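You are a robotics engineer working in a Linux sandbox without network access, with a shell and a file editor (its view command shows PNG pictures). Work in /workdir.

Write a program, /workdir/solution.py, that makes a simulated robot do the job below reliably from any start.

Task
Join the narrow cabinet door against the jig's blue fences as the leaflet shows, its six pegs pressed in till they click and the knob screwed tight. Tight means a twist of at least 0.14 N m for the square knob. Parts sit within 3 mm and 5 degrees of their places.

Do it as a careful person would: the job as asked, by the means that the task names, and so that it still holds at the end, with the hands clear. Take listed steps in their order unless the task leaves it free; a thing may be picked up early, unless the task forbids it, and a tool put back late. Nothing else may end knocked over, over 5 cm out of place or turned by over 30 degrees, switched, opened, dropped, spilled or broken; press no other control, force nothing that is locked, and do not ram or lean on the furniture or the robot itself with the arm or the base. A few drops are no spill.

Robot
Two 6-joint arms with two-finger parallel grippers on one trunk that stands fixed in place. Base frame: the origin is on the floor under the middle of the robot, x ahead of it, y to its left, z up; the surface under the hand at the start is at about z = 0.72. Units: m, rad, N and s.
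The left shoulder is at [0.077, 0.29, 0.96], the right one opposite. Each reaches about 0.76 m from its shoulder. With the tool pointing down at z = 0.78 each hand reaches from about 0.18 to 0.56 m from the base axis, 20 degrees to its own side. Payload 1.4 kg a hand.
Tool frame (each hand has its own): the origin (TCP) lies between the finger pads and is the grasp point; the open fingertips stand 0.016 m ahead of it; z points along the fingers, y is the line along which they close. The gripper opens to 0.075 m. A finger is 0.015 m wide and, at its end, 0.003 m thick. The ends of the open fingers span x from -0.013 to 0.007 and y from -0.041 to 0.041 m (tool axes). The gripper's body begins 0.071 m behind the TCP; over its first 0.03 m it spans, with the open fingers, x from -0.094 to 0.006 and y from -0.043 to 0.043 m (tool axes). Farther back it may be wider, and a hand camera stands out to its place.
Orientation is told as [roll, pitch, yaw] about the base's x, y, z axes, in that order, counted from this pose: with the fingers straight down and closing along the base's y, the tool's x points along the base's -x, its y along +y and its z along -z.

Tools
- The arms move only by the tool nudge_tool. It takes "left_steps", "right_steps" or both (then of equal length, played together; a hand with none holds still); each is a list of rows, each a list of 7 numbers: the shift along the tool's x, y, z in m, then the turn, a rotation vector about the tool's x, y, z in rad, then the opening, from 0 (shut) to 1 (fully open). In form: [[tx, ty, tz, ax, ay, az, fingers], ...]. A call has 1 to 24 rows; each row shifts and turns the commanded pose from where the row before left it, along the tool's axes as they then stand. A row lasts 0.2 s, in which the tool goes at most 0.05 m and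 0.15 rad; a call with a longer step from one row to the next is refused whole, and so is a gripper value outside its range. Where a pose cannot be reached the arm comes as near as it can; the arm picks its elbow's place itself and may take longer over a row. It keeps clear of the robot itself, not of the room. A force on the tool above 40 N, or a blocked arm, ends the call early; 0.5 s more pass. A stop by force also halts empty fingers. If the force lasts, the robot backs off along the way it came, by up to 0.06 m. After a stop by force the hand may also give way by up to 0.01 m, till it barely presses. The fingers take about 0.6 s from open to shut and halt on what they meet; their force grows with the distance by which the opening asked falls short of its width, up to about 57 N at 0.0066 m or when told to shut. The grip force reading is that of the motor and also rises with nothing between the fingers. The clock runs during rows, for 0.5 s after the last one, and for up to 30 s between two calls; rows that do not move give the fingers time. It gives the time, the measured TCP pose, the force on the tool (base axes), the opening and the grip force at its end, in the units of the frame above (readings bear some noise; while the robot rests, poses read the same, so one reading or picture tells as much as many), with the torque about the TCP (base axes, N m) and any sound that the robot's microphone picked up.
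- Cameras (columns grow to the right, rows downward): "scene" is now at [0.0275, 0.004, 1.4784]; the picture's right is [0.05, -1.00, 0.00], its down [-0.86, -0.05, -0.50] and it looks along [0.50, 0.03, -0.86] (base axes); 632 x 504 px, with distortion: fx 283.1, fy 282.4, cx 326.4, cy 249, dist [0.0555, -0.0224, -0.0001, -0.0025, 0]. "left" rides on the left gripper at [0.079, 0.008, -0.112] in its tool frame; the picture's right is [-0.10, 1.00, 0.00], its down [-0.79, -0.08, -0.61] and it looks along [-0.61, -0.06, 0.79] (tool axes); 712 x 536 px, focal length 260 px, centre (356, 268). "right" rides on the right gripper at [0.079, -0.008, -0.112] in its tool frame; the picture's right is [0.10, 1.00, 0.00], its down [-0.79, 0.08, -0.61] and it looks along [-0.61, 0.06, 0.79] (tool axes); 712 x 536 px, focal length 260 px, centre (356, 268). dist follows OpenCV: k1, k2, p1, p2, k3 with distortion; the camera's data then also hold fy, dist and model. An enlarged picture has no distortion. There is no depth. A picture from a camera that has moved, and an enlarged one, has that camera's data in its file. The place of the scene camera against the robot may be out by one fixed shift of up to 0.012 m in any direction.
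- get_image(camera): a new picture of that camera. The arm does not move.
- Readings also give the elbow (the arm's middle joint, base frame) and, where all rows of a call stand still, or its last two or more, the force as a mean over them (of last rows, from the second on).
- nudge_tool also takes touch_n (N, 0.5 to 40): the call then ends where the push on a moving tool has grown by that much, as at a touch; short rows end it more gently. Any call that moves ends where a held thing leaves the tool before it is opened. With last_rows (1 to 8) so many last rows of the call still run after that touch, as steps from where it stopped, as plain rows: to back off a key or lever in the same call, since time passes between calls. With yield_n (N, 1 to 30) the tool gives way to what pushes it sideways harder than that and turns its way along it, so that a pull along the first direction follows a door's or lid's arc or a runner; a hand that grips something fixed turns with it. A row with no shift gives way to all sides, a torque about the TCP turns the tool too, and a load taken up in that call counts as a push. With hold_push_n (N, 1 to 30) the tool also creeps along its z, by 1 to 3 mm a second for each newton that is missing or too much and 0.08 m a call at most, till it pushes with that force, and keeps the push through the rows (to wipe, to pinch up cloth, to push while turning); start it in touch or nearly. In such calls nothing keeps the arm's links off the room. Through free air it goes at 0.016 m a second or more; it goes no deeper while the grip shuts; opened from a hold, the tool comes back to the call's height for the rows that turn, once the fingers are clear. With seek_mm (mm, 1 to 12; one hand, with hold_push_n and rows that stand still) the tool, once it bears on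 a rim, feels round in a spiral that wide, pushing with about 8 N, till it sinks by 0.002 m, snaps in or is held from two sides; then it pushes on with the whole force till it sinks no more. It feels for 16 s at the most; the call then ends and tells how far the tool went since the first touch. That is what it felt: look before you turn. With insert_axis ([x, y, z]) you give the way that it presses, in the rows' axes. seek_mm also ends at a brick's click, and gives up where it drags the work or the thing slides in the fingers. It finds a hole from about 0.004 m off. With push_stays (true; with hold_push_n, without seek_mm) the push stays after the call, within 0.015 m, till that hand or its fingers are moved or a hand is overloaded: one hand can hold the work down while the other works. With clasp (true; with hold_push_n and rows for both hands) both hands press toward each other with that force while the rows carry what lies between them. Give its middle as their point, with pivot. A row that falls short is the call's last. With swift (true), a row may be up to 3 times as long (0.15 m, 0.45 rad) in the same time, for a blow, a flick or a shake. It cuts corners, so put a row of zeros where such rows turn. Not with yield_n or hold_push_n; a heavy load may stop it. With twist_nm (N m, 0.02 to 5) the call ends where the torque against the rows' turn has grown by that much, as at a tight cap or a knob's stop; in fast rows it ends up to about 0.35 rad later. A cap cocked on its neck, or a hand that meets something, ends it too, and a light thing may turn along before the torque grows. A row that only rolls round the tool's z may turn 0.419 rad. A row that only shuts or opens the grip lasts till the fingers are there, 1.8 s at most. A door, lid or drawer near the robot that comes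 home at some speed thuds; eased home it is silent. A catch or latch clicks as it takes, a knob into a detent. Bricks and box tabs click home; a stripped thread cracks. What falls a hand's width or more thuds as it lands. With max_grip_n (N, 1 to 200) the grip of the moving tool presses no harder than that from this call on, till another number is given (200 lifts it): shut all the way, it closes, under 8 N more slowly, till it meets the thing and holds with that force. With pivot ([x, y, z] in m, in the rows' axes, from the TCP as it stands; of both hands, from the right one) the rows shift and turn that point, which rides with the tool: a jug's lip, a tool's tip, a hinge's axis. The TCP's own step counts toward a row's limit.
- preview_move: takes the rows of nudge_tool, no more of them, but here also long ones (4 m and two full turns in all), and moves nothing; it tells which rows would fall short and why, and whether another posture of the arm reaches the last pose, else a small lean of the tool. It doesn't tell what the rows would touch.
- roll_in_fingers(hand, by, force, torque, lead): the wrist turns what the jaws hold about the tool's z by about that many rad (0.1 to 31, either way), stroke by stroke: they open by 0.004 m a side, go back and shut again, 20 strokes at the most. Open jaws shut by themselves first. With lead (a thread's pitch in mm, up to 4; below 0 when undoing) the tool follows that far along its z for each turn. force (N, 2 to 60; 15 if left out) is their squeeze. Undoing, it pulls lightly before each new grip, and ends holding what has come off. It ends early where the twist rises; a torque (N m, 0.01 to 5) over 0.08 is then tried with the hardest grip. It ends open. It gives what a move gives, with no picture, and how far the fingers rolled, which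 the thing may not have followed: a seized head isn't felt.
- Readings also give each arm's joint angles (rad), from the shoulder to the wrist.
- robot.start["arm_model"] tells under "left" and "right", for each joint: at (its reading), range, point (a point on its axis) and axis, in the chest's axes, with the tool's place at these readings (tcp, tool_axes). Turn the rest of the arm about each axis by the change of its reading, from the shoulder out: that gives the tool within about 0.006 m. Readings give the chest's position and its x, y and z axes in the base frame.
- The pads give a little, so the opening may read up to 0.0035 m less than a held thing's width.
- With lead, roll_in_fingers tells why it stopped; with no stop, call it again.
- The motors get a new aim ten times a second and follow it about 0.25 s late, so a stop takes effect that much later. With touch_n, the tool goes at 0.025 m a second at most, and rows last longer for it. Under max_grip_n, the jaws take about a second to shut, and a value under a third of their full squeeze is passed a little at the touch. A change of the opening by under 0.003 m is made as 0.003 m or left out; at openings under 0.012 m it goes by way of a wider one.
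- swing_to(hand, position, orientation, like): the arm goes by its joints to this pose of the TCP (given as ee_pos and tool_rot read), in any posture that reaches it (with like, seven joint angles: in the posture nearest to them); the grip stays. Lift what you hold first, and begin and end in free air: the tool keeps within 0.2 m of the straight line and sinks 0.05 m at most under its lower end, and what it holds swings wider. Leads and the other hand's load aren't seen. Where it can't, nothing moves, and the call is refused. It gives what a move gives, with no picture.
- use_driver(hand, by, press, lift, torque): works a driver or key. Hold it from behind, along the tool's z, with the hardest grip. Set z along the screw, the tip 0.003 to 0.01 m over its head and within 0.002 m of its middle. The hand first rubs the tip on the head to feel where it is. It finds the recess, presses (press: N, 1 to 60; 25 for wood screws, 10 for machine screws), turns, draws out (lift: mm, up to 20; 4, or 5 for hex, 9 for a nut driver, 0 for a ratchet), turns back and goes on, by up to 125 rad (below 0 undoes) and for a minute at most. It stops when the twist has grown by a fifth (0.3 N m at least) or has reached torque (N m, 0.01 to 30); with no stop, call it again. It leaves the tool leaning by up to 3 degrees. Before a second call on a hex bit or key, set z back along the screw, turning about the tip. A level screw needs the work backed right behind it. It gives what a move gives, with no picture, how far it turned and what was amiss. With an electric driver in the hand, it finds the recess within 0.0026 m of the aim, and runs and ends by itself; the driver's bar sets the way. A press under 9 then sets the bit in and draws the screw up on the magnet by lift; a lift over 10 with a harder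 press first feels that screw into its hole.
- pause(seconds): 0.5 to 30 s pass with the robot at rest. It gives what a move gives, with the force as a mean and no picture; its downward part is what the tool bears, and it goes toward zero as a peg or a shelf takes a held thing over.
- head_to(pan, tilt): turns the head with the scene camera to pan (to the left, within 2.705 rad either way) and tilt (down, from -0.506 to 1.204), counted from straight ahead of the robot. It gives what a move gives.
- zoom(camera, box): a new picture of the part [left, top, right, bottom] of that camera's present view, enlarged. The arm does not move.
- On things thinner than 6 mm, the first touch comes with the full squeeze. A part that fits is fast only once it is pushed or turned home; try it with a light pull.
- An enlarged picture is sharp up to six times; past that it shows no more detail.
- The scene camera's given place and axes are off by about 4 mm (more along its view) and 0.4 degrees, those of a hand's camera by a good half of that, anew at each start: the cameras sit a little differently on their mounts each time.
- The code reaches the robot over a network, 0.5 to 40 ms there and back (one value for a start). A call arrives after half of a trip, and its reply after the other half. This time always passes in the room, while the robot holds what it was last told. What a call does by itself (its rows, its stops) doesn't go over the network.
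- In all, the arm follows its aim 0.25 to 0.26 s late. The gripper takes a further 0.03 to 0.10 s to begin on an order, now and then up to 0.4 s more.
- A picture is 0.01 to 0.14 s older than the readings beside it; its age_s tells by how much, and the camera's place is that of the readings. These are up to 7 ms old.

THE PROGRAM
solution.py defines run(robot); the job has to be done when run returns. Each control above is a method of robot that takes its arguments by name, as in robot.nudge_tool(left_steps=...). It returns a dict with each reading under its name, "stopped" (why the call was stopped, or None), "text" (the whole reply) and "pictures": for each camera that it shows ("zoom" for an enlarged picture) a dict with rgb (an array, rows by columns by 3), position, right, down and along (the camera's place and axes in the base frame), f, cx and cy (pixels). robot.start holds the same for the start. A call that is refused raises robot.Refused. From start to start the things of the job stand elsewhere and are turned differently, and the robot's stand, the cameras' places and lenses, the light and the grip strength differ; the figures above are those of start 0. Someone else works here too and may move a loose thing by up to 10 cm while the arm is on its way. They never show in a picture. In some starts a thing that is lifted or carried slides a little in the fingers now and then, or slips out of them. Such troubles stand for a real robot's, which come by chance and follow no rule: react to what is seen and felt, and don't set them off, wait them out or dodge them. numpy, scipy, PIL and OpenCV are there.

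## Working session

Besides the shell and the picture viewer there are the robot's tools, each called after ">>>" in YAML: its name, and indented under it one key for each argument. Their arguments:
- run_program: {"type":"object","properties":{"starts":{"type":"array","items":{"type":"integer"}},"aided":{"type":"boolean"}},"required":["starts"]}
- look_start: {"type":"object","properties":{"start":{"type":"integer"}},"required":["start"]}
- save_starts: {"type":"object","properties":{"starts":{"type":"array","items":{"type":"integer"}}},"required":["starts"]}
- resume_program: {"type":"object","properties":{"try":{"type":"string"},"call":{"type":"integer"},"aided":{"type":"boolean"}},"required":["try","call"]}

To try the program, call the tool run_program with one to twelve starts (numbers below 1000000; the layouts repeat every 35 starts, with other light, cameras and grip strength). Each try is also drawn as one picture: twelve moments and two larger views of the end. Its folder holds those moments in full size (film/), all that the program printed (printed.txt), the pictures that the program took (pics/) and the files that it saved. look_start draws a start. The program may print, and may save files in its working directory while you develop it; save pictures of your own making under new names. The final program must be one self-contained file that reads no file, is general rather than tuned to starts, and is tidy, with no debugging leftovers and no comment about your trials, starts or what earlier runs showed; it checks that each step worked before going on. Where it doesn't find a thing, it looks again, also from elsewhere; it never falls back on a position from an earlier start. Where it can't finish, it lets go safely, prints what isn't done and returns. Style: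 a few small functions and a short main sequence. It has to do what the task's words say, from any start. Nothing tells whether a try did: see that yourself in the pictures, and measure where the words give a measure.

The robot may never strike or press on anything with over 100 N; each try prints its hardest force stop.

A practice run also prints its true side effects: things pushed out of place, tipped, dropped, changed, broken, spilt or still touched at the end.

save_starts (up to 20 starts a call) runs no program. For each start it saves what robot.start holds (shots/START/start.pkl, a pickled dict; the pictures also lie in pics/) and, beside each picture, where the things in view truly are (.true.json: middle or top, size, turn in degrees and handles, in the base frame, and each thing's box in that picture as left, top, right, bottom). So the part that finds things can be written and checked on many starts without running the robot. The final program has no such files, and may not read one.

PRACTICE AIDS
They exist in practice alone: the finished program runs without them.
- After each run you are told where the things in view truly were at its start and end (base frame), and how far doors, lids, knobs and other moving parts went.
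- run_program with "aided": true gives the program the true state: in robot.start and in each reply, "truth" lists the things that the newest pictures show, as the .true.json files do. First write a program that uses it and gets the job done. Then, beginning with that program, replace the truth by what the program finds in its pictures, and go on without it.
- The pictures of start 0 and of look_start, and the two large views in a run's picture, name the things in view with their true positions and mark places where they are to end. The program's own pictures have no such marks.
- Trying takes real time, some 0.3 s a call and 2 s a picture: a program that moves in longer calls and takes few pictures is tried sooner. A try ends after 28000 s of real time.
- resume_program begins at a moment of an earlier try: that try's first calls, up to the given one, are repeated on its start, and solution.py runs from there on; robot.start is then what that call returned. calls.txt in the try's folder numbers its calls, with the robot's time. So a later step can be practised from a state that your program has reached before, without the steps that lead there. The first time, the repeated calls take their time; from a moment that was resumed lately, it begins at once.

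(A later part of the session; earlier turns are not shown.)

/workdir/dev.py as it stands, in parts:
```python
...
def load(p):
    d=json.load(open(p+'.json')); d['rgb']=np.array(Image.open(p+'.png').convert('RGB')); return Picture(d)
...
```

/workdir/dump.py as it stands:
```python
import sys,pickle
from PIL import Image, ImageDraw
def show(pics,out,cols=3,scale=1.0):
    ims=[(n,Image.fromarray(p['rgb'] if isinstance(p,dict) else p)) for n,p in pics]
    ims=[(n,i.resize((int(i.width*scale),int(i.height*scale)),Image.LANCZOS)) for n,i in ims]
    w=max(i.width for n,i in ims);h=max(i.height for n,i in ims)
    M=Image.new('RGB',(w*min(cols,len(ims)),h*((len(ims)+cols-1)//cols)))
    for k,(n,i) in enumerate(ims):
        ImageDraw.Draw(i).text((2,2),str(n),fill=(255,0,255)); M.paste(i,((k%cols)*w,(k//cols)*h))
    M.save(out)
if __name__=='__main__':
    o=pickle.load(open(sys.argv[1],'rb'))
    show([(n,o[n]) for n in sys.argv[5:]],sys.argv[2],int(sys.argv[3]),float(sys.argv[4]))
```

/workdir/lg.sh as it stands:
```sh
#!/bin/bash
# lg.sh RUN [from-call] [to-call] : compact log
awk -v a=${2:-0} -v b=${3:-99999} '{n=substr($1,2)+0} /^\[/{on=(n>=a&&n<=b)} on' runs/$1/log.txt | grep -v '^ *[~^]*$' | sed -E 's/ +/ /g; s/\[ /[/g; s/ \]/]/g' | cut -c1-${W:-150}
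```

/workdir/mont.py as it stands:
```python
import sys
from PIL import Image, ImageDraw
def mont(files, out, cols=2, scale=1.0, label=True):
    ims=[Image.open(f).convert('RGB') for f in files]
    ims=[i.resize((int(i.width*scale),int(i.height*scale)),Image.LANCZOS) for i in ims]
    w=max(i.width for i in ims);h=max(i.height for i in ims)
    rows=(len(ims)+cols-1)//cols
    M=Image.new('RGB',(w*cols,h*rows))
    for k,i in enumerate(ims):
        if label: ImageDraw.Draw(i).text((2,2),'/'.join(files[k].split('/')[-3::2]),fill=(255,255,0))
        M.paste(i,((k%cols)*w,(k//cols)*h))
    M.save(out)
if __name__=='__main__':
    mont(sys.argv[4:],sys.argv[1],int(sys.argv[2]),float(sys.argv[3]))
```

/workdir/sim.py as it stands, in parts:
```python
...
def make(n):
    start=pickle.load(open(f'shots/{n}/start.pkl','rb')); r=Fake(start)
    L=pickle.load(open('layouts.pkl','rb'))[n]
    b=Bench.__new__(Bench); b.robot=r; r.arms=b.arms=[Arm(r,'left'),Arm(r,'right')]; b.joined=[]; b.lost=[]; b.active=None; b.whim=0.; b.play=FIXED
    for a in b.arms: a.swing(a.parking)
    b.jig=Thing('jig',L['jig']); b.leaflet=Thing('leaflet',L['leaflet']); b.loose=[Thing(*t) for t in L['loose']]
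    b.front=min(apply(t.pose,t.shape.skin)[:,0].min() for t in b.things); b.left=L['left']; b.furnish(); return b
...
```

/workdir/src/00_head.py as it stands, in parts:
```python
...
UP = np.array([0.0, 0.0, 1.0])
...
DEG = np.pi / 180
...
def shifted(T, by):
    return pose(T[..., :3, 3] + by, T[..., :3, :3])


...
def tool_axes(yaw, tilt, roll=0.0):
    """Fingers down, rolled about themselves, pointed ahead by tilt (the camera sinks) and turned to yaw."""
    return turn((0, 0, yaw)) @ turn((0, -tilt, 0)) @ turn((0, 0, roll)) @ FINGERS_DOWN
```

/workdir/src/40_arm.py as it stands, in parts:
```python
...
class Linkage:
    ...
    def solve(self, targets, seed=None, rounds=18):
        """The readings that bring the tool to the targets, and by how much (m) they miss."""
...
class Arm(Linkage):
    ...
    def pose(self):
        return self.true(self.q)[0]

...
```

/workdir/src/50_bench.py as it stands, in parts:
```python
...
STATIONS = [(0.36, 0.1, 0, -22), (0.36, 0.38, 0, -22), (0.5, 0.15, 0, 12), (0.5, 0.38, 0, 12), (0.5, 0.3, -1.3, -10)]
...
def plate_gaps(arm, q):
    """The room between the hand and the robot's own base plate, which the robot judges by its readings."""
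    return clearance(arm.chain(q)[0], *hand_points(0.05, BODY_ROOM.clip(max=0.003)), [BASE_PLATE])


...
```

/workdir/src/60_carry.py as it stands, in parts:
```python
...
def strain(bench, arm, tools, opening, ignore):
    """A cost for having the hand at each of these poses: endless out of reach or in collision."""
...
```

```bash
cd /workdir && W=170 ./lg.sh 046_start106 655 760 | cut -c1-150 | head -110
```

```text
[655] press [2.3 -0.2 -7.3] flex [0. 0. 0.] [-0.6 0.4 -0.9] 
[656] press [2.3 -0. -7.] flex [0. 0. 0.] [-1.4 0.3 0.6] 
[657] press [1.7 -0. -7.1] flex [0. 0. 0.] [-0.2 0.2 0.1] 
[658] press [-0.6 0. -6.7] flex [0. 0. 0.] [-2.7 0.2 0.9] 
[659] press [-0.8 0.1 -5.4] flex [0. 0. 0.] [-1.4 0.1 0.6] 
[660] press [-0.8 0.2 -3.5] flex [0. -0. 0.1] [-2.3 -0.6 1.2] 
[661] press [-0.3 -0.1 -2.7] flex [0. 0. 0.] [-2.1 -0.2 0.7] 
[662] press [0. 0.6 -2.2] flex [0.2 -0.3 0.6] [-4. 0.9 2.5] 
[663] press [0.1 0.5 -1.3] flex [0.3 -0.6 1.] [-1.7 0.8 3.4] 
[664] press [0.4 0.4 0.1] flex [0.2 -0.4 0.8] [0.7 0.8 2.8] 
[664] depth peg -37 0 [0.37 0.37 6.08] [0.7 0.8 2.8]
[665] press [0.4 0.6 -23.7] flex [0.3 -0.5 1.] [1.3 0.8 3.2] 
[666] press [0.2 1. -23.7] flex [0.4 -0.8 1.4] [-2.6 1.4 4.3] 
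[667] press [-0.2 1. -22.5] flex [0.5 -0.9 1.6] [1.4 0.1 4.7] 
[668] press [0.2 0.7 -21.4] flex [0.5 -0.9 1.6] [-2.8 0.3 4.7] 
[669] press [0. 1.1 -21.4] flex [0.9 -1.5 2.9] [0.6 -0.2 7.7] 
[670] press [0.3 0.6 -20.8] flex [0.8 -1.3 2.4] [0.8 0.4 6.6] 
[671] press [0.1 1.1 -20.6] flex [1.1 -1.9 3.5] [-2.2 0.3 9.1] 
[672] press [0.1 1.8 -20.5] flex [1.3 -2.3 4.3] [2.3 0.8 10.9] 
[672] clicked False [2.3 0.8 10.9]
[678] o109 look left 0.82 arm [0.6 0.8 0.4 0. 0.2 0.] peg 0.44 [0.3 0.3 0.]
[680] o110 look left 0.84 arm [-0.6 0.6 -1.4 0.2 0.1 -0.2] peg 0.77 [1.3 -0.3 0.]
[680] proud 2.807 0.604
[682] press [1.2 -0.1 -4.6] flex [0. -0. 0.] [0.8 0. 1.1] 
[683] press [1. 0.2 -3.1] flex [0. 0. 0.] [-0.6 0. 0.7] 
[684] press [-0.6 0.6 1.1] flex [0. 0. 0.] [-3.4 1.3 0.5] 
[685] press [-1.3 0.9 0.6] flex [0. -0. 0.] [-2.8 -0.5 1.2] 
[686] press [3. -0.6 4.9] flex [0. 0. 0.] [2.4 -0.7 -1.3] 
[687] press [2.2 -0.3 3.9] flex [0. 0. 0.] [0.8 0.2 -0.3] 
[688] press [0.2 0.4 1.4] flex [0. 0. 0.] [2.4 -2. -0.5] 
[689] press [-0.4 0.6 0.7] flex [0. 0. 0.] [0.5 -0.4 -0.6] 
[691] o111 look left 0.80 arm [-0.3 -0.4 0.1 -0.1 -0. -0.] peg 0.74 [0. 0. 0.]
[691] press [-0.1 1. -7.3] flex [0. 0. 0.] [0.5 -0.4 -0.6] 
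[692] press [0. 0.5 -7.6] flex [0. 0. 0.] [2.5 -0.1 -1.3] 
[693] press [-0.6 -0.5 -7.9] flex [0. 0. 0.] [-0.7 0.4 -0.4] 
[694] press [0.3 -1.4 -6.4] flex [0. 0. 0.] [-2.2 0.4 0.3] 
[695] press [0.6 -1.1 -6.] flex [0. 0. 0.] [-1.2 0.1 0.6] 
[696] press [-0.9 -0.4 -3.6] flex [0. 0. 0.] [-2.6 0.9 0.1] 
[697] press [-1. -0.3 -2.8] flex [0. 0. 0.] [-1.3 0.8 -0.5] 
[698] press [-0.7 0.2 -2.6] flex [0. 0. 0.] [-1.5 0.6 0.1] 
[699] press [0.5 0.2 -0.3] flex [0. 0. 0.] [-0.2 -0.3 0.6] 
[699] grasp left peg [0.54 0.11 0.76] tilt 20 miss [-0.5 -0.2 0.3 0.1 0.8 0.2] [-0.2 -0.3 0.6]
[701] press [-1.2 0.8 -20.7] flex [0. 0. 0.] [-1.9 0.6 0.2] 
[702] press [-1.2 0.8 -20.7] flex [0. 0. 0.] [-2.1 0.5 0.5] 
[703] press [-1.2 0.8 -20.7] flex [0. 0. 0.] [-1.7 1.9 -0.1] 
[704] press [-1.1 0.7 -20.6] flex [0. 0. 0.] [-3. 0.2 0.5] 
[705] press [-1.5 0.9 -21.] flex [0.7 -0.3 0.6] [3. -1.3 3.9] 
[706] press [-0.9 0.6 -20.] flex [0.3 -0.1 0.2] [-2.8 1.5 2.2] 
[707] press [-1.3 0.7 -20.3] flex [0.6 -0.2 0.5] [-3. 1. 3.6] 
[708] press [-1.7 0.8 -20.6] flex [1.3 -0.5 1.1] [1.1 0. 6.4] 
[709] press [-1.4 0.8 -20.1] flex [1. -0.4 0.9] [-1.1 0.5 5.2] 
[710] press [-1.8 0.9 -20.1] flex [2.3 -0.9 1.9] [1.1 -0.1 10.3] 
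[711] press [-2.2 1. -19.6] flex [1.8 -0.7 1.5] [-1.6 0.7 8.4] 
[712] press [-1.8 0.9 -18.9] flex [1.8 -0.7 1.5] [0.4 0.3 8.3] 
[713] > heard: snap
[713] clicked True [1.2 -0.2 8.2]
[719] o112 look left 0.82 arm [0.6 1.2 0.1 -0. 0. 0.] peg 0.62 [0.4 0.3 0.]
[721] o113 look left 0.81 arm [-0.1 0.2 0.1 0. 0.1 0.] peg 0.57 [0.2 0.4 0.]
[723] o114 look left 0.78 arm [0. 0.1 0.1 0. 0. 0.] peg 0.13 [0.4 0.3 0.]
[723] TROUBLE peg_height < set_peg < go_on < attempt Trouble('the peg is not in its hole')
[731] o115 found, missing [] [('knob', 0.79, 0)]
[732] o116 inspect stile 0.97 0.91 [-0.1 -0.1 0.]
[732] offset stile -0.413 -0.680 0.004
[735] o117 look left 0.83 arm [-0.4 -0.9 0.2 0. 0.1 -0.1] peg 0.75 [0.3 0.7 0.]
[735] proud -0.286 0.141
[737] press [1.7 -0.6 -5.5] flex [0. 0. 0.] [0.9 0.7 0.1] 
[738] press [2.6 -0.6 -0.8] flex [0. 0. 0.] [-2.6 0.6 0.5] 
[739] press [2.5 -0.5 -0.4] flex [0. 0. 0.] [-1.9 2. 0.4] 
[740] press [-0.2 0.4 -1.6] flex [0. 0. 0.] [-2. 0.7 0.7] 
[741] press [0.1 0.2 -1.] flex [0. 0. 0.] [-2.1 0.8 -0.4] 
[743] o118 look left 0.79 arm [0.7 1.2 0.1 0. -0.1 0.1] peg 0.69 [0.1 -0.4 0.]
[743] press [-0.4 -1.2 -9.1] flex [0. 0. 0.] [-2.1 0.8 -0.4] 
[744] press [-0.2 -1. -8.8] flex [0. 0. 0.] [-1.3 0.1 0.7] 
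[745] press [0.3 -0.7 -7.5] flex [0. 0. 0.] [-1.2 1.1 0.7] 
[746] press [0.4 -0. -6.6] flex [0. 0. 0.] [-2.1 1.3 0.7] 
[747] press [0.7 -0.2 -4.4] flex [0.1 -0. 0.1] [-2.7 1.2 1.4] 
[748] press [0.7 -0.3 -4.] flex [0. 0. 0.] [-1.9 0.3 0.5] 
[749] press [-1.8 0.7 -2.7] flex [0. -0. 0.] [-3.6 1. 1.1] 
[750] press [-2.3 0.9 -3.3] flex [0. 0. 0.] [-2.2 0.8 -0.2] 
[751] press [-1.7 0.7 -2.8] flex [0. 0. 0.] [0.7 -0.1 0.5] 
[752] press [-1.7 0.7 -2.8] flex [0. 0. 0.] [1. -0.6 0.7] 
[753] press [0.4 -0.2 -0.5] flex [0. 0. 0.] [-0.7 -0.3 0.2] 
[753] grasp left peg [0.54 0.11 0.76] tilt 20 miss [-0.4 0.2 0.5 0.2 0.8 -0.1] [-0.7 -0.3 0.2]
[755] press [-0.4 -0.2 -18.6] flex [0. 0. 0.] [-2.4 1.3 0.2] 
[756] press [-0.5 -0.3 -18.1] flex [0. 0. 0.] [-1.7 0.7 0.3] 
[757] press [-0.5 -0.1 -18.3] flex [0. 0. 0.] [-1.5 0.7 0.2] 
[758] press [-0.7 0.1 -17.9] flex [0.8 -0.3 0.7] [-2.7 0.7 4.4] 
[759] press [-0.9 0.1 -18.3] flex [1.2 -0.4 1.] [-1.2 1.2 5.9] 
[760] press [-1.2 0.3 -18.2] flex [1.4 -0.5 1.2] [-0.5 1. 6.8] 
```

```bash
cd /workdir && R=runs/046_start106 && python mont.py /tmp/m.jpg 1 0.8 $R/o112_look.jpg $R/o113_look.jpg $R/o114_look.jpg && W=170 ./lg.sh 046_start106 760 1220 | grep -v "press\|shift" | grep "TROUBLE\|found\|DONE\|clicked\|proud\|left the"
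```

```text
[777] clicked False [-0.1 0.3 31.2]
[783] proud -0.742 0.028
[783] DONE 9 1135
[812] > stopped in row 7 (right hand): the held thing left the tool; the commanded pose is now the measured one
[813] TROUBLE lose < send < _rec < play < follow < travel < bring_over < fit_in < set_peg < go_on < attempt Trouble('the peg has slipped out of the fingers')
[821] o125 found, missing ['peg'] [('knob', 0.79, 0)]
[967] clicked False [-1.1 0.7 12.4]
[975] proud 4.133 0.342
[1005] clicked True [0.2 0. 8.8]
[1011] proud 0.417 0.116
[1011] DONE 10 1469
[1112] clicked False [0.3 -0.1 10.9]
[1118] proud 5.030 0.130
[1157] clicked True [-1.2 0.1 14.6]
[1163] proud 0.178 0.089
[1163] DONE 11 1669
[1166] TROUBLE search < any < fetch < fit_in < set_peg < go_on < attempt Trouble('no peg is in sight')
[1172] o165 found, missing ['peg'] [('knob', 0.79, 0)]
[1173] TROUBLE search < any < fetch < fit_in < set_peg < go_on < attempt Trouble('no peg is in sight')
[1179] o167 found, missing ['peg'] [('knob', 0.79, 0)]
[1180] TROUBLE search < any < fetch < fit_in < set_peg < go_on < attempt Trouble('no peg is in sight')
[1187] TROUBLE search < any < fetch < fit_in < set_peg < go_on < attempt Trouble('no peg is in sight')
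[1193] o170 found, missing ['peg'] [('knob', 0.79, 0)]
[1194] TROUBLE search < any < fetch < fit_in < set_peg < go_on < attempt Trouble('no peg is in sight')
[1200] o172 found, missing ['peg'] [('knob', 0.79, 0)]
[1201] TROUBLE search < any < fetch < fit_in < set_peg < go_on < attempt Trouble('no peg is in sight')
[1208] TROUBLE search < any < fetch < fit_in < set_peg < go_on < attempt Trouble('no peg is in sight')
[1214] o175 found, missing ['peg'] [('knob', 0.79, 0)]
[1215] TROUBLE search < any < fetch < fit_in < set_peg < go_on < attempt Trouble('no peg is in sight')
 attempt(b,go_on); k=len(b.joined); log('DONE',k-1,round(time.time()-t0))
```

View /tmp/m.jpg

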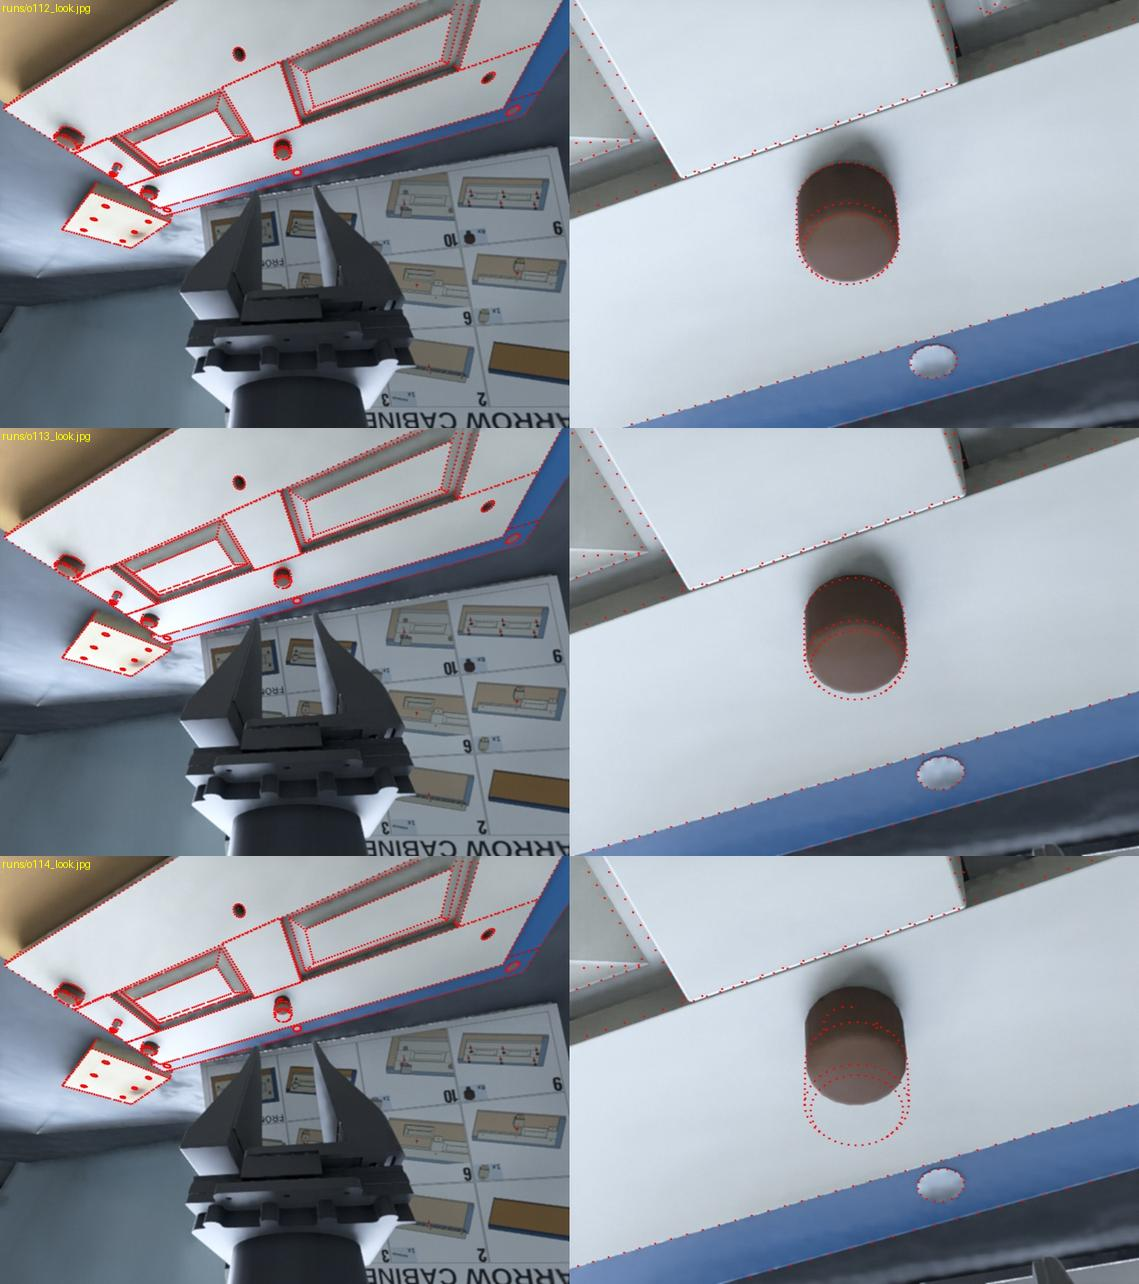

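```bash
cd /workdir && cat sim.py | head -80; cat mk_real.py | head -30; cat dev.py
```

```text
"""offline planning harness: perfect arms, no pictures"""
exec(open('dev.py').read())
import traceback
VERB='-v' in sys.argv
class Refused(Exception): pass
class Fake:
    Refused=Refused
    def __init__(s,start):
        s.start=start; s.L={h:Linkage(start,h) for h in ('left','right')}; s.calls=0
        for l in s.L.values(): l.errors=l.errors*0
        s.cmd={h:read_pose(start,h) for h in s.L}; s.q={h:l.zero for h,l in s.L.items()}; s.w={h:.075 for h in s.L}; s.rows=0
    def reply(s):
        r={'stopped':None,'text':''}
        for h,l in s.L.items():
            T=l.chain(s.q[h])[0]; r[h+'_ee_pos']=T[:3,3]; r[h+'_tool_rot']=Rotation.from_matrix(T[:3,:3]@FINGERS_DOWN).as_euler('xyz'); r[h+'_width']=s.w[h]; r[h+'_ft_force']=[0,0,0]; r[h+'_joint angles']=np.insert(s.q[h],2,0); r[h+'_moment']=[0,0,0]
        return r
    def nudge_tool(s,**k):
        s.calls+=1
        for h in s.L:
            for row in k.get(h+'_steps',[]):
                assert norm(row[:3])<=.05 and norm(row[3:6])<=.15 and 0<=row[6]<=1,row
                s.cmd[h]=s.cmd[h]@pose(row[:3],turn(row[3:6])); s.rows+=1
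                held=s.arms[h=='right'].held
                s.w[h]=max(row[6]*.075,{'peg':.014,'knob':.03,'stile':.042,'panel':.058}.get(held.kind,.04) if held else 0)
            if h+'_steps' in k: s.q[h]=s.L[h].solve(s.cmd[h],s.q[h],40)[0]
        return s.reply()
    def swing_to(s,hand,position,orientation,**k):
        s.calls+=1; s.cmd[hand]=pose(position,Rotation.from_euler('xyz',orientation).as_matrix()@FINGERS_DOWN); s.q[hand]=s.L[hand].solve(s.cmd[hand])[0]; return s.reply()
FRICTION_LAG=FRICTION_LAG*0; USUAL_ERRORS=USUAL_ERRORS*0
Bench.look=lambda *a,**k:1.0
Bench.inspect=lambda s,*a:s.use(None)
Bench.survey=lambda s,**k:s.use(None)
Arm.find_mount=lambda s:True
check_hold=lambda arm:None
def find_peg_again(b,a,p):
    if abs(p.pose[2,2])<.5: p.pose[2,3]=TABLE+.007
def _creep(s,spot,point=(0,0,0),*a,**k): s.move(shifted(s.pose,spot-apply(s.pose,point))); return False
Arm.creep=_creep
def peg_height(bench,arm,peg,stile,mouth):
    h=0. if STATE['home'] else .004; peg.pose=pose(apply(stile.pose,mouth)+(0.005+h)*UP); return h
STATE={}
def press(arm,stile,mouth,force):
    STATE['home']=force>20; arm.held.pose=arm.pose@inverse(arm.hold); let_go(arm); return force>20
def stroke(bench,knob,rail,firm):
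    arm,grip,steps=best_stroke(bench,knob); NOTE.append(f'{arm.side[0]}x{steps}'); hover(bench,arm,knob,grip); return True
knob_height=lambda *a:0.
NOTE=[]
def debug(what,*a):
    if what=='grasp': NOTE.append(f"{a[0].side[0].upper()}{round(np.arcsin(-a[2][2,0])/DEG)}")
    if what=='depth': NOTE.append(f'>{a[1]}')
    if what=='drawn': NOTE.append(f'DRAWN{a[4]}' if a[2] else 'TOPPLE')
    if what=='beside': NOTE.append(f'{a[0][0]}{a[1]}')
    if what=='trouble': NOTE.append('TROUBLE('+'<'.join(f.name for f in traceback.extract_tb(sys.exc_info()[2])[:1:-1])+': '+str(sys.exc_info()[1])+')')
    if what=='plan' and VERB: print('   ',*a)
def make(n):
    start=pickle.load(open(f'shots/{n}/start.pkl','rb')); r=Fake(start)
    L=pickle.load(open('layouts.pkl','rb'))[n]
    b=Bench.__new__(Bench); b.robot=r; r.arms=b.arms=[Arm(r,'left'),Arm(r,'right')]; b.joined=[]; b.lost=[]; b.active=None; b.whim=0.; b.play=FIXED
    for a in b.arms: a.swing(a.parking)
    b.jig=Thing('jig',L['jig']); b.leaflet=Thing('leaflet',L['leaflet']); b.loose=[Thing(*t) for t in L['loose']]
    b.front=min(apply(t.pose,t.shape.skin)[:,0].min() for t in b.things); b.left=L['left']; b.furnish(); return b
def trial(n,parts):
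    b=make(n); t0=time.time(); NOTE.clear()
    try:
        if 'f' in parts:
            for a in b.arms: b.calibrate(a)
        for slot in SLOTS:
            if 'f' in parts: NOTE.append('|'); attempt(b,go_on)
            else:
                p=next(t for t in b.loose if t.kind==slot.kind); b.loose.remove(p); b.joined.append(p); p.pose=home_of(b,slot)
        for hole in HOLES if 'p' in parts else ():
            if any(t.kind=='peg' for t in b.loose): NOTE.append('|'); attempt(b,go_on)
        if 'k' in parts: NOTE.append('|'); attempt(b,screw_knob)
        res='ok'
    except Trouble as e: res='FAIL '+str(e)
    seen=[]
    for x in NOTE:
        if not (x.startswith('TROUBLE') and x in seen): seen.append(x)
    print(n,res,f'{time.time()-t0:.0f}s',' '.join(seen),flush=True)
if __name__=='__main__':
"""layouts from head mosaics"""
from dev import *
L={}; ims=[]
def load_found(f):
    d=pickle.load(open(f,'rb')); T=d['camera']
    return d,Picture(dict(rgb=cv2.imdecode(d['png'],1),f=d['f'],cx=d['centre'][0],cy=d['centre'][1],position=T[:3,3],right=T[:3,0],down=T[:3,1],along=T[:3,2]))
if __name__=='__main__':
  for st in range(35):
    b=Bench.__new__(Bench); b.arms=[]; b.joined=[]; b.lost=[]; b.loose=[]
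    if st<12:
        o=pickle.load(open(f'runs/004_start{st}/out.pkl','rb'))
        pic=mosaic([r['pictures']['zoom'] for r in o[1:]]); ov=Overview(pic,pic.told,[TRUNK]); b.jig=ov.find_jig(); b.leaflet=ov.find_leaflet(b.jig); cam=ov.camera
    else:
        d,pic=load_found(glob.glob(f'runs/04[23]_start{st}/found001.pkl')[0]); cam=d['camera']
        b.jig,b.leaflet=Thing('jig',d['jig']),Thing('leaflet',d['leaflet'])
    ov=Overview(pic,cam,[TRUNK]); left=b.left=ov.table_edge(apply(b.jig.pose,(-.05,.05,0)),(0,1,0))[1]
    b.find_loose(b.overview(pic,cam,[TRUNK]))
    print(b.missing() or '',end='')
    if st==11: b.loose.append(Thing('stile',flat(.19,.03,TABLE,np.pi)))
    L[st]=dict(jig=b.jig.pose,leaflet=b.leaflet.pose,loose=[(t.kind,t.pose) for t in b.loose],left=left,png=cv2.imencode('.jpg',pic.rgb,[1,95])[1],f=pic.f,centre=pic.centre,camera=cam)
    print(st,b.missing() or '','%.3f'%(left-b.jig.place[1]),end=' ; ')
  pickle.dump(L,open('layouts.pkl','wb'))
import glob,pickle,sys,time,os
import numpy as np
np.set_printoptions(precision=2,suppress=True,linewidth=200)
for f in sorted(glob.glob('/workdir/src/[0-8]*.py')): exec(compile(open(f).read(),f,'exec'))
from dump import show
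def overlay(fit,k=0):
    pic=fit.pictures[k]; im=pic.rgb.copy(); u=fit.project(pic,fit.visible())[0]
    for w in u: cv2.circle(im,(int(w[0]*16),int(w[1]*16)),12,(255,0,0),-1,cv2.LINE_AA,4)
    return im
KIND={'door stile':('stile',90),'door rail':('rail',90),'knob rail':('knob rail',90),'raised panel':('panel',90),'square knob':('knob',0),'peg holder':('holder',90)}
def from_truth(truth):
    out=[]
    for t in truth:
        if t['name'] in KIND:
            k,a=KIND[t['name']]; out.append(Thing(k,flat(*t['centre'][:2],round(t['foot_top_z'][0],3),(t['yaw']+a)*DEG)))
    return out
def read_pose(r,h): return pose(r[h+'_ee_pos'],Rotation.from_euler('xyz',r[h+'_tool_rot']).as_matrix()@FINGERS_DOWN)
def draw(pic,cam,things,im=None,col=(255,0,0)):
    im=pic.rgb.copy() if im is None else im
    for t in things:
        f=Fit([pic],cam,np.eye(4),FIXED,[(t,FIXED)]); u=f.project(pic,f.visible())[0]
        for w in u: cv2.circle(im,(int(w[0]*16),int(w[1]*16)),10,col,-1,cv2.LINE_AA,4)
        c=pic.pixels(cam,t.place); cv2.putText(im,f'{t.kind} {t.match:.2f}',(int(c[0]),int(c[1])),0,0.45,(255,255,0),1)
    return im
def debug(*a): pass
import json
from PIL import Image
def load(p):
    d=json.load(open(p+'.json')); d['rgb']=np.array(Image.open(p+'.png').convert('RGB')); return Picture(d)
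def load_raw(p):
    d=json.load(open(p+'.json')); d['rgb']=np.array(Image.open(p+'.png').convert('RGB')); return d
def surveys(run):
    """all head mosaics of a run"""
    fs=sorted(glob.glob(f'/workdir/runs/{run}/pics/*.png'),key=lambda f:int(os.path.basename(f).split('_')[0])); out=[]
    for i,f in enumerate(fs):
        if f.endswith('scene.png') and len(fs)>i+6 and all(g.endswith('zoom.png') for g in fs[i+1:i+7]): out.append(mosaic([load_raw(g[:-4]) for g in fs[i+1:i+7]]))
    return out
def mosaic_at(run,last):
    fs=[glob.glob(f'/workdir/runs/{run}/pics/{k:03d}_zoom.png')[0][:-4] for k in range(last-5,last+1)]
    return mosaic([load_raw(f) for f in fs])
def crop(im,pic,cam,place,r=110,scale=2):
    c=pic.pixels(cam,place).astype(int); p=np.pad(im,((r,r),(r,r),(0,0))); return cv2.resize(p[c[1]:c[1]+2*r,c[0]:c[0]+2*r],None,fx=scale,fy=scale,interpolation=cv2.INTER_CUBIC)
```

```bash
cd /workdir && R=runs/046_start106 && python -c "
import cv2
im=cv2.imread('$R/o165_found.jpg'); print(im.shape); cv2.imwrite('/tmp/a.jpg',cv2.resize(im[100:550,400:1300],None,fx=1.5,fy=1.5))"; W=170 ./lg.sh 046_start106 1163 1180
```

```text
(901, 1883, 3)
[1163] o163 look left 0.87 arm [0.2 -1.1 -0.2 0.2 0. -0.] peg 0.72 [0.4 0.9 0.]
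[1163] proud 0.178 0.089
[1163] DONE 11 1669
[1166] o164 inspect stile 0.95 0.89 [-0.1 -0.1 0.]
[1166] offset stile -0.437 -0.237 0.086
[1166] TROUBLE search < any < fetch < fit_in < set_peg < go_on < attempt Trouble('no peg is in sight')
[1172] o165 found, missing ['peg'] [('knob', 0.79, 0)]
[1173] o166 inspect stile 0.94 0.89 [-0.1 -0.1 0.1]
[1173] offset stile -0.443 -0.239 0.077
[1173] TROUBLE search < any < fetch < fit_in < set_peg < go_on < attempt Trouble('no peg is in sight')
[1179] o167 found, missing ['peg'] [('knob', 0.79, 0)]
[1180] o168 inspect stile 0.95 0.89 [-0.1 -0.1 0.1]
[1180] offset stile -0.443 -0.228 0.078
[1180] TROUBLE search < any < fetch < fit_in < set_peg < go_on < attempt Trouble('no peg is in sight')
```

View /tmp/a.jpg

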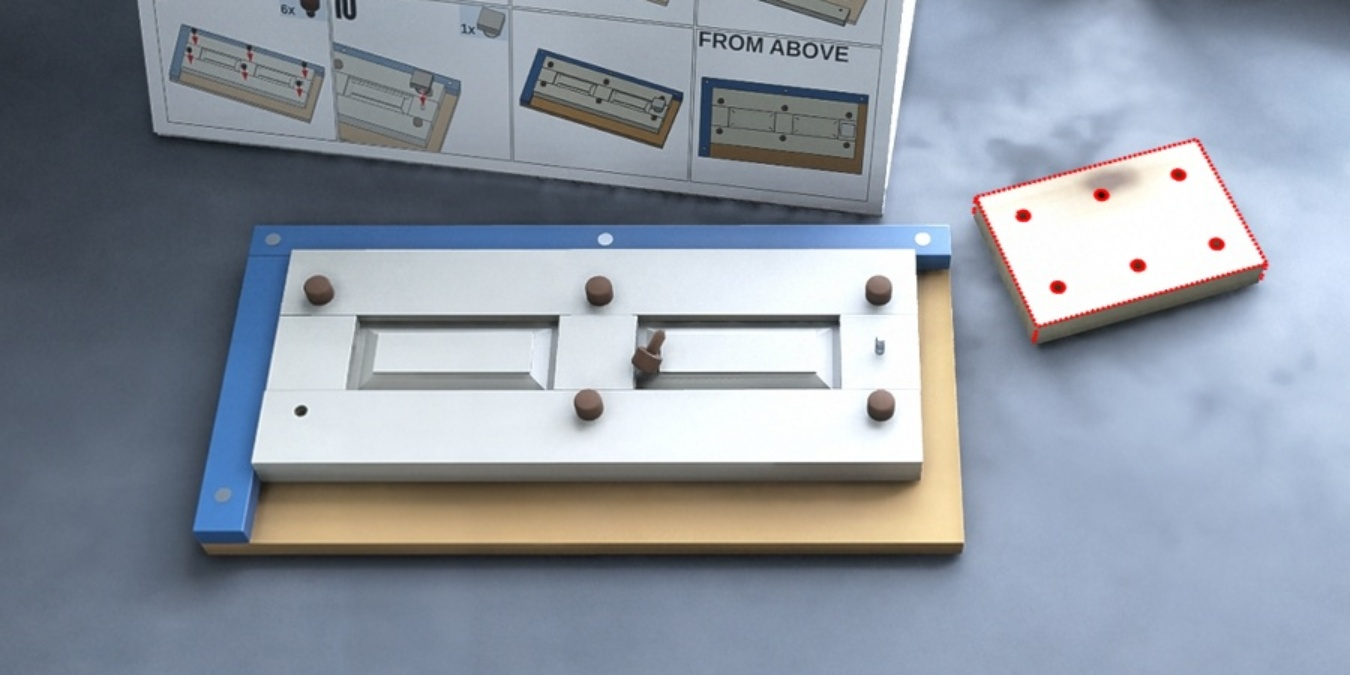

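```bash
cd /workdir && cat > /tmp/t.py <<'E'
import sys; sys.argv=['x']
__name__='x'
exec(open('sim.py').read())
for n in (0,1,11):
  b=make(n)
  for arm in b.arms:
    for x,y,yaw,tilt in STATIONS:
        T=pose((x,y*arm.sign,0.95),tool_axes(yaw*arm.sign,tilt*DEG))
        q,m=arm.solve(T[None]); q2,m2=arm.solve(shifted(T,.045*UP)[None],q)
        if n==0: print(arm.side,x,y,strain(b,arm,T[None],.075,[]),m*1000,m2*1000,q,plate_gaps(arm,q))
print(arm.limits)
E
python /tmp/t.py
```

```text
left 0.36 0.1 [inf] [25.35] [42.85] [[0.45 0.66 1.17 1.51 1.39 0.46]] [0.03]
left 0.36 0.38 [inf] [18.86] [39.18] [[-0.19  0.55  1.35  1.51  1.65 -0.19]] [0.03]
left 0.5 0.15 [inf] [0.01] [5.96] [[0.32 0.81 0.79 1.34 1.64 0.32]] [0.03]
left 0.5 0.38 [0.64] [0.] [0.01] [[-0.18  0.7   0.98  1.25  1.53 -0.17]] [0.03]
left 0.5 0.3 [inf] [6.03] [20.45] [[ 0.15  0.8   0.87  1.51  1.73 -1.15]] [0.03]
right 0.36 0.1 [inf] [25.41] [42.89] [[0.45 0.66 1.17 1.51 1.39 0.46]] [0.03]
right 0.36 0.38 [inf] [18.86] [39.18] [[-0.19  0.55  1.35  1.51  1.65 -0.19]] [0.03]
right 0.5 0.15 [inf] [0.01] [6.03] [[0.32 0.81 0.79 1.34 1.64 0.32]] [0.03]
right 0.5 0.38 [0.64] [0.] [0.01] [[-0.18  0.7   0.98  1.25  1.53 -0.17]] [0.03]
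right 0.5 0.3 [inf] [6.06] [20.47] [[ 0.15  0.8   0.87  1.51  1.73 -1.15]] [0.03]
[[-2.55 -1.51  0.36 -1.51  0.06 -2.03]
 [ 2.99  2.03  3.02  1.51  3.08  2.03]]
```

```bash
cd /workdir && W=170 ./lg.sh 046_start116 0 100 | head -40; W=200 ./lg.sh 046_start112 200 345 | grep -v "press\|shift" | cut -c1-190; tail -32 runs/046_start112/log.txt | grep -v "^ *[~^]*$" | cut -c1-160
```

```text
[10] o1 found, missing ['stile'] [('stile', 0.74, 0), ('panel', 0.85, 0), ('knob rail', 0.82, 0), ('panel', 0.74, 0), ('knob', 0.71, 0)]
[10] missing ['stile'] front 0.173 left 0.457 jig [0.47 0.23 0.72]
[13] o2 look left 0.80 arm [4.4 9.4 -5.2 2.4 2.9 -1.1]
[15] o3 look left 0.89 arm [2.5 -2.2 -0.7 -0.3 0.1 0.1]
[15] Traceback (most recent call last):
 File "solution.py", line 2156, in run
 for arm in b.arms: b.calibrate(arm)
 File "solution.py", line 1313, in calibrate
 self.travel(arm, targets[(strain(self, arm, targets, 0.075, []) + 0.2 * np.arange(len(targets))).argmin()])
 File "solution.py", line 1265, in travel
 raise Trouble("there is no free way")
<run_path>.Trouble: there is no free way
[206] beside left 22 [-4.71 -0.07 -0.3]
[208] pushed [-1.2 1.1 -0.6 -0.3 1. 0.7] [-2.7 -0.1 1.]
[212] o39 inspect panel 0.78 0.90 [-0.2 -0.1 0.3]
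[212] offset panel 0.120 -3.727 0.156
[215] o40 look right 0.92 arm [-0.5 0.3 0.3 -0. -0.1 0.1] panel 0.91 [-0. -0.1 -0.1]
[219] beside right 22 [-0.38 -5.97 -0.02]
[220] o41 look right 0.86 arm [0.4 -0.3 0.1 -0. -0. -0.1] panel 0.88 [0.2 0. -0.1]
[220] nudge panel right 5.227 3.863
[226] o42 inspect panel 0.77 0.89 [-0.3 -0.1 0.3]
[226] offset panel -0.062 -0.398 0.205
[226] DONE 2 363
[229] o43 look left 0.79 arm [-0.2 -3.3 3.9 0.2 -0.1 -0.2] rail 0.83 [0.4 -0.1 0.2]
[242] dragging [-1.72 -7. 1.32] [-2.7 1.8 7.1]
[243] dragging [-1.4 -5.1 1.44] [3.5 1.5 9.3]
[244] dragging [-1.35 -2.08 0.72] [1.8 1.9 8.]
[245] drawn left rail True [-0. -50. 0.] 8 [-0.96 -3.13 0.83] [-1.4 1.3 1.8]
[246] plan rail left 2.423 0.616
[248] o44 look left 0.81 arm [0.1 0.3 1. -0.1 -0.2 0.2] rail 0.81 [0.3 3.2 -0.1]
[257] grasp left rail [0.55 0.25 0.72] tilt 10 miss [0.9 0.4 -0.6 -0. 0.3 -0.1] [1.1 -0.9 -1.8]
[260] o45 hold rail 0.86 w39.4 [-1.1 0. 0.3 -0. 0.1 0.3]
[262] o46 hold rail 0.92 w39.4 [-0.3 -0. 0.4 0.1 -0.3 -0.]
[263] o47 look left 0.89 arm [-3.2 4.4 0.7 -0.1 0. -0.1]
[270] put left rail [0.46 -0.06 0.73] miss [-1.1 0.4 -3.4 0.4 0.5 -0.2] [0.9 -0.4 7.9]
[272] > stopped in row 4 (left hand): the force on the tool passed its limit at 40 N (the readings are from after the stop); the commanded pose is now the measured one
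[274] > stopped in row 6 (left hand): the force on the tool passed its limit at 40 N (the readings are from after the stop); the commanded pose is now the measured one
[277] o48 inspect rail 0.91 0.90 [-0.3 -0.1 0.4]
[277] offset rail -45.030 -7.909 -1.078
[279] o49 look right 0.90 arm [0.1 0.3 0.1 -0.1 -0.1 -0.] rail 0.92 [0.2 0.1 -0.1]
[283] beside right 22 [0.39 -5.39 -0.18]
[284] o50 look right 0.94 arm [0.4 -0.4 0.1 -0. -0.1 -0.1] rail 0.91 [0.2 0.2 -0.1]
[284] nudge rail right 8.409 4.835
[290] o51 inspect rail 0.88 0.89 [-0.3 -0.1 0.4]
[290] offset rail -44.129 0.496 -1.823
[292] o52 look right 0.88 arm [-0. -0.2 -0.1 -0.1 -0. -0.] rail 0.81 [0.1 -0.2 0.1]
[298] beside right 22 [-5.67 -0.8 0.02]
[301] pushed [0.1 -1.3 -1. 0.3 0.5 -0.6] [-4. -0.9 0.8]
[305] o53 inspect rail 0.84 0.88 [-0.3 -0.1 0.4]
[305] offset rail -0.113 -0.491 -0.278
[305] DONE 3 471
[305] plan panel right 2.618 1.022
[307] o54 look right 0.82 arm [-1.3 0.3 -0.4 -0.1 0.2 0.1] panel 0.81 [-0.2 0.9 -0.1]
[314] grasp right panel [0.41 -0.47 0.72] tilt 20 miss [-0.3 0.4 -0.8 0.2 0.4 0.] [-1.4 0.2 0.3]
[317] o55 hold panel 0.86 w57.1 [-0.5 0.1 0.5 -0.1 0.1 0.1]
[321] o56 hold panel 0.82 w57.1 [0. -0. 0. 0.1 0. -0.]
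[322] o57 look right 0.94 arm [0.1 -0.9 -0.2 0.2 0.2 -0.1]
[328] put right panel [0.47 -0.12 0.73] miss [-0.9 -0.3 -0.5 -0.2 0.7 -0.] [-0.8 -0.4 5.1]
[333] o58 inspect panel 0.74 0.84 [-0.3 -0.1 0.4]
[333] offset panel -30.271 -4.645 0.016
[335] o59 look right 0.83 arm [0. 0.9 -0.1 0. -0.1 0.1] panel 0.33 [0.8 -0. 0.1]
[335] TROUBLE find_again < come_beside < push_forward < slide_home < join < go_on < attempt Trouble('the panel is not where it was')
[343] fallen panel [(1.69, 0.8, 0), (1.69, 0.8, 0), (1.69, 0.8, 0)]
[343] o60 found, missing [] [('knob', 0.74, 0), ('panel', 0.8, 0)]
[343] plan panel right 2.593 0.997
[345] o61 look right 0.89 arm [-0.2 0.1 -0.4 0.1 0.5 -0.] panel 0.78 [-0.3 -0.3 -0.3]
[1178] o166 hold peg 0.60 w21.8 [-0.4  1.4 -0.2 -0.1  0.1  0.5]
[1181] o167 hold peg 0.78 w21.4 [ 0.1 -0.6  0.1 -0.2  0.1  0.3]
[1182] Traceback (most recent call last):
  File "solution.py", line 2157, in run
    stages(b,t0)
  File "solution.py", line 2136, in stages
    attempt(b,go_on); k=len(b.joined); log('DONE',k-1,round(time.time()-t0))
  File "solution.py", line 2048, in attempt
    return step(bench)
  File "solution.py", line 2035, in go_on
    set_peg(bench, HOLES[done - len(SLOTS)])
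  File "solution.py", line 1917, in set_peg
    arm = fit_in(bench, "peg", stile, mouth, PEG_TIP, 0.006, 7)
  File "solution.py", line 1861, in fit_in
    arm, goal = Route(bench, kind, goals).fetch()
  File "solution.py", line 1512, in fetch
    put_down(self.bench, arm, places[onward.argmin()] if onward.min() < np.inf else arm.origin)
  File "solution.py", line 1688, in put_down
    bench.look(arm)
  File "solution.py", line 1286, in look
    rough = Fit(pictures, tool, arm.mount, arm.doubt(arm.q), loose, cover, self.joined, self.play).search()
  File "solution.py", line 378, in search
    pixels, normals, _, owner, slope = self.project(picture, self.visible())
ValueError: not enough values to unpack (expected 5, got 0)
```

```bash
cd /workdir && W=170 ./lg.sh 046_start115 345 490 | grep -v "press\|shift" | cut -c1-150; python - <<'E'
import pickle,numpy as np
np.set_printoptions(precision=3,suppress=True,linewidth=200)
R=pickle.load(open('runs/046_start112/rec.pkl','rb'))
for r in R:
    if 262<=r['call']<=276: print(r['call'],r['by'],r['q'],r['pose'][:3,3],r['reply']['left_ft_force'],r['reply']['left_width'],len(r['commands']))
E
```

```text
[347] dragging [21.11 -16.21 20.33] [-8.3 7.1 5.6]
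[348] drawn left knob rail True [77.94 -45. 0.] 45 [22.34 -18.16 19.55] [0.5 2.5 0.9]
[352] o61 look left 0.40 arm [-1.6 -0.1 0.1 0. 0. -0.] knob rail 0.11 [-0.7 -0.6 1.8]
[352] TROUBLE find_again < draw_out < fetch < join < go_on < attempt Trouble('the knob rail is not where it was')
[360] fallen knob rail [(1.79, 0.84, 0), (1.79, 0.84, 0), (1.79, 0.83, 0)]
[360] o62 found, missing [] [('knob', 0.74, 0), ('knob rail', 0.84, 0)]
[362] o63 look left 0.87 arm [-0.4 -0.8 0.6 -0. 0. 0.] knob rail 0.86 [-0.2 0.2 -0.1]
[372] dragging [20.13 -15.03 20.63] [-7.4 6.1 6.8]
[373] drawn left knob rail True [77.94 -45. 0.] 45 [19.71 -17.03 18.86] [1.3 0.7 0.9]
[377] o64 look left 0.43 arm [-1.6 -0.3 0.1 0. -0. -0.] knob rail 0.15 [-2. -2.6 2.7]
[377] TROUBLE find_again < draw_out < fetch < join < go_on < attempt Trouble('the knob rail is not where it was')
[385] fallen knob rail [(1.85, 0.87, 0), (1.85, 0.87, 0), (1.85, 0.86, 0)]
[385] o65 found, missing [] [('knob', 0.74, 0)]
[387] o66 look left 0.86 arm [-0.2 -1.1 0.7 -0. 0. 0.] knob rail 0.87 [-0.4 0.4 -0.1]
[395] dragging [18.31 -14.79 20.77] [-7.7 4.8 6.5]
[396] drawn left knob rail True [77.94 -45. 0.] 45 [18.73 -16.56 18.94] [1.1 1.6 2.7]
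[400] o67 look left 0.50 arm [-2.1 -0.1 0. 0. 0.1 -0.] knob rail 0.19 [-3.2 -2.3 3.3]
[400] TROUBLE find_again < draw_out < fetch < join < go_on < attempt Trouble('the knob rail is not where it was')
[410] o68 look left 0.85 arm [2.1 -0.2 -1.4 -0. 0.1 -0.1]
[416] fallen knob rail [(1.83, 0.81, 0), (1.83, 0.81, 0), (1.83, 0.81, 0)]
[416] o69 found, missing ['peg', 'peg', 'peg', 'peg', 'peg', 'peg'] [('knob', 0.74, 0), ('knob rail', 0.81, 0)]
[419] o70 look left 0.85 arm [-0.5 0.5 0.8 0. 0.1 0.] knob rail 0.83 [-0.3 -1.2 -0.4]
[431] dragging [20.38 -14.82 20.59] [-8.2 5. 6.5]
[432] drawn left knob rail True [77.94 -45. 0.] 45 [20.78 -16.69 19.06] [-2.2 1.4 1.3]
[436] o71 look left 0.48 arm [-1.9 0.1 0.2 0. -0. -0.] knob rail 0.18 [-2.3 -1.8 4.1]
[436] TROUBLE find_again < draw_out < fetch < join < go_on < attempt Trouble('the knob rail is not where it was')
[444] fallen knob rail [(1.87, 0.87, 0), (1.87, 0.87, 0), (1.86, 0.87, 0)]
[444] o72 found, missing [] [('knob', 0.74, 0)]
[446] o73 look left 0.87 arm [-0. -0.8 0.5 -0. -0.1 0.] knob rail 0.87 [-0.5 0.3 -0.]
[457] dragging [16.91 -12.61 20.36] [-5.7 4.3 6.1]
[458] drawn left knob rail True [77.94 -45. 0.] 45 [17.74 -14.25 19.23] [0.5 0.8 1.6]
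[461] o74 look left 0.59 arm [-0.7 -0.5 0.4 -0.1 0. 0.] knob rail 0.37 [5.6 1.4 -2.9]
[461] TROUBLE find_again < draw_out < fetch < join < go_on < attempt Trouble('the knob rail is not where it was')
[469] fallen knob rail [(1.82, 0.82, 0), (1.82, 0.82, 0), (1.82, 0.82, 0)]
[469] o75 found, missing [] [('knob', 0.74, 0), ('knob rail', 0.82, 0)]
[469] TROUBLE draw_out < fetch < join < go_on < attempt Trouble("the knob rail can't be taken")
[475] TROUBLE draw_out < fetch < join < go_on < attempt Trouble("the knob rail can't be taken")
[481] o76 found, missing [] [('knob', 0.74, 0), ('knob rail', 0.82, 0)]
[481] TROUBLE draw_out < fetch < join < go_on < attempt Trouble("the knob rail can't be taken")
[481] Traceback (most recent call last):
 File "solution.py", line 2157, in run
 stages(b,t0)
 File "solution.py", line 2136, in stages
 attempt(b,go_on); k=len(b.joined); log('DONE',k-1,round(time.time()-t0))
 File "solution.py", line 2052, in attempt
 raise Trouble(reason)
<run_path>.Trouble: the knob rail can't be taken
264 follow [0.707 1.347 0.488 1.082 1.642 0.758] [ 0.457 -0.055  0.758] [-2.8, 1.3, 0.1] 0.0394 4
265 lower [0.707 1.358 0.471 1.094 1.642 0.756] [ 0.457 -0.055  0.757] [-2.0, 1.4, 0.0] 0.0394 2
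266 lower [0.707 1.351 0.502 1.079 1.643 0.758] [ 0.454 -0.053  0.751] [-0.6, 0.5, 0.5] 0.0394 2
267 lower [0.707 1.352 0.498 1.07  1.642 0.758] [ 0.456 -0.055  0.752] [-2.8, 2.3, 0.9] 0.0394 2
268 lower [0.706 1.362 0.483 1.07  1.643 0.757] [ 0.458 -0.056  0.752] [-2.3, 1.3, 0.0] 0.0394 2
269 lower [0.706 1.361 0.491 1.067 1.643 0.757] [ 0.457 -0.055  0.75 ] [-2.9, 2.3, 1.0] 0.0394 2
270 lower [0.706 1.358 0.497 1.068 1.641 0.758] [ 0.456 -0.055  0.749] [0.9, -0.4, 7.9] 0.0394 2
271 let_go [0.706 1.369 0.484 1.068 1.642 0.759] [ 0.457 -0.056  0.748] [-1.8, 2.1, 0.2] 0.0473 2
273 follow [0.706 1.345 0.515 1.051 1.638 0.768] [ 0.458 -0.057  0.751] [1.1, -1.9, 0.1] 0.0473 5
275 follow [0.698 1.205 0.479 1.228 1.633 0.765] [ 0.449 -0.049  0.831] [1.0, -0.8, 0.3] 0.0473 6
```

```bash
cd /workdir && R=runs/046_start115 && python - <<'E'
import cv2,numpy as np
R='runs/046_start115/'
ims=[cv2.imread(R+f)[100:620,50:750] for f in ('o001_found.jpg','o062_found.jpg','o075_found.jpg')]+[cv2.resize(cv2.imread(R+f),(700,520)) for f in ('o060_look.jpg','o061_look.jpg','o063_look.jpg')]
cv2.imwrite('/tmp/a.jpg',cv2.resize(np.vstack([np.hstack(ims[:3]),np.hstack(ims[3:])]),None,fx=.8,fy=.8))
E
W=170 ./lg.sh 046_start115 325 348 | grep -v "press\|shift"
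```

```text
[326] beside right 22 [0.94 -4.58 -0.66]
[327] o58 look right 0.86 arm [-0.2 -0.2 0. -0.1 0. 0.] panel 0.88 [0.1 0.1 0.1]
[327] nudge panel right 5.095 3.256
[333] o59 inspect panel 0.84 0.85 [-0.3 -0.1 0.]
[333] offset panel -0.296 0.538 0.047
[333] DONE 4 479
[335] o60 look left 0.85 arm [-0.6 -1.1 0.8 -0. 0.1 0.] knob rail 0.85 [-0.2 0.2 -0.3]
[347] dragging [21.11 -16.21 20.33] [-8.3 7.1 5.6]
[348] drawn left knob rail True [77.94 -45. 0.] 45 [22.34 -18.16 19.55] [0.5 2.5 0.9]
```

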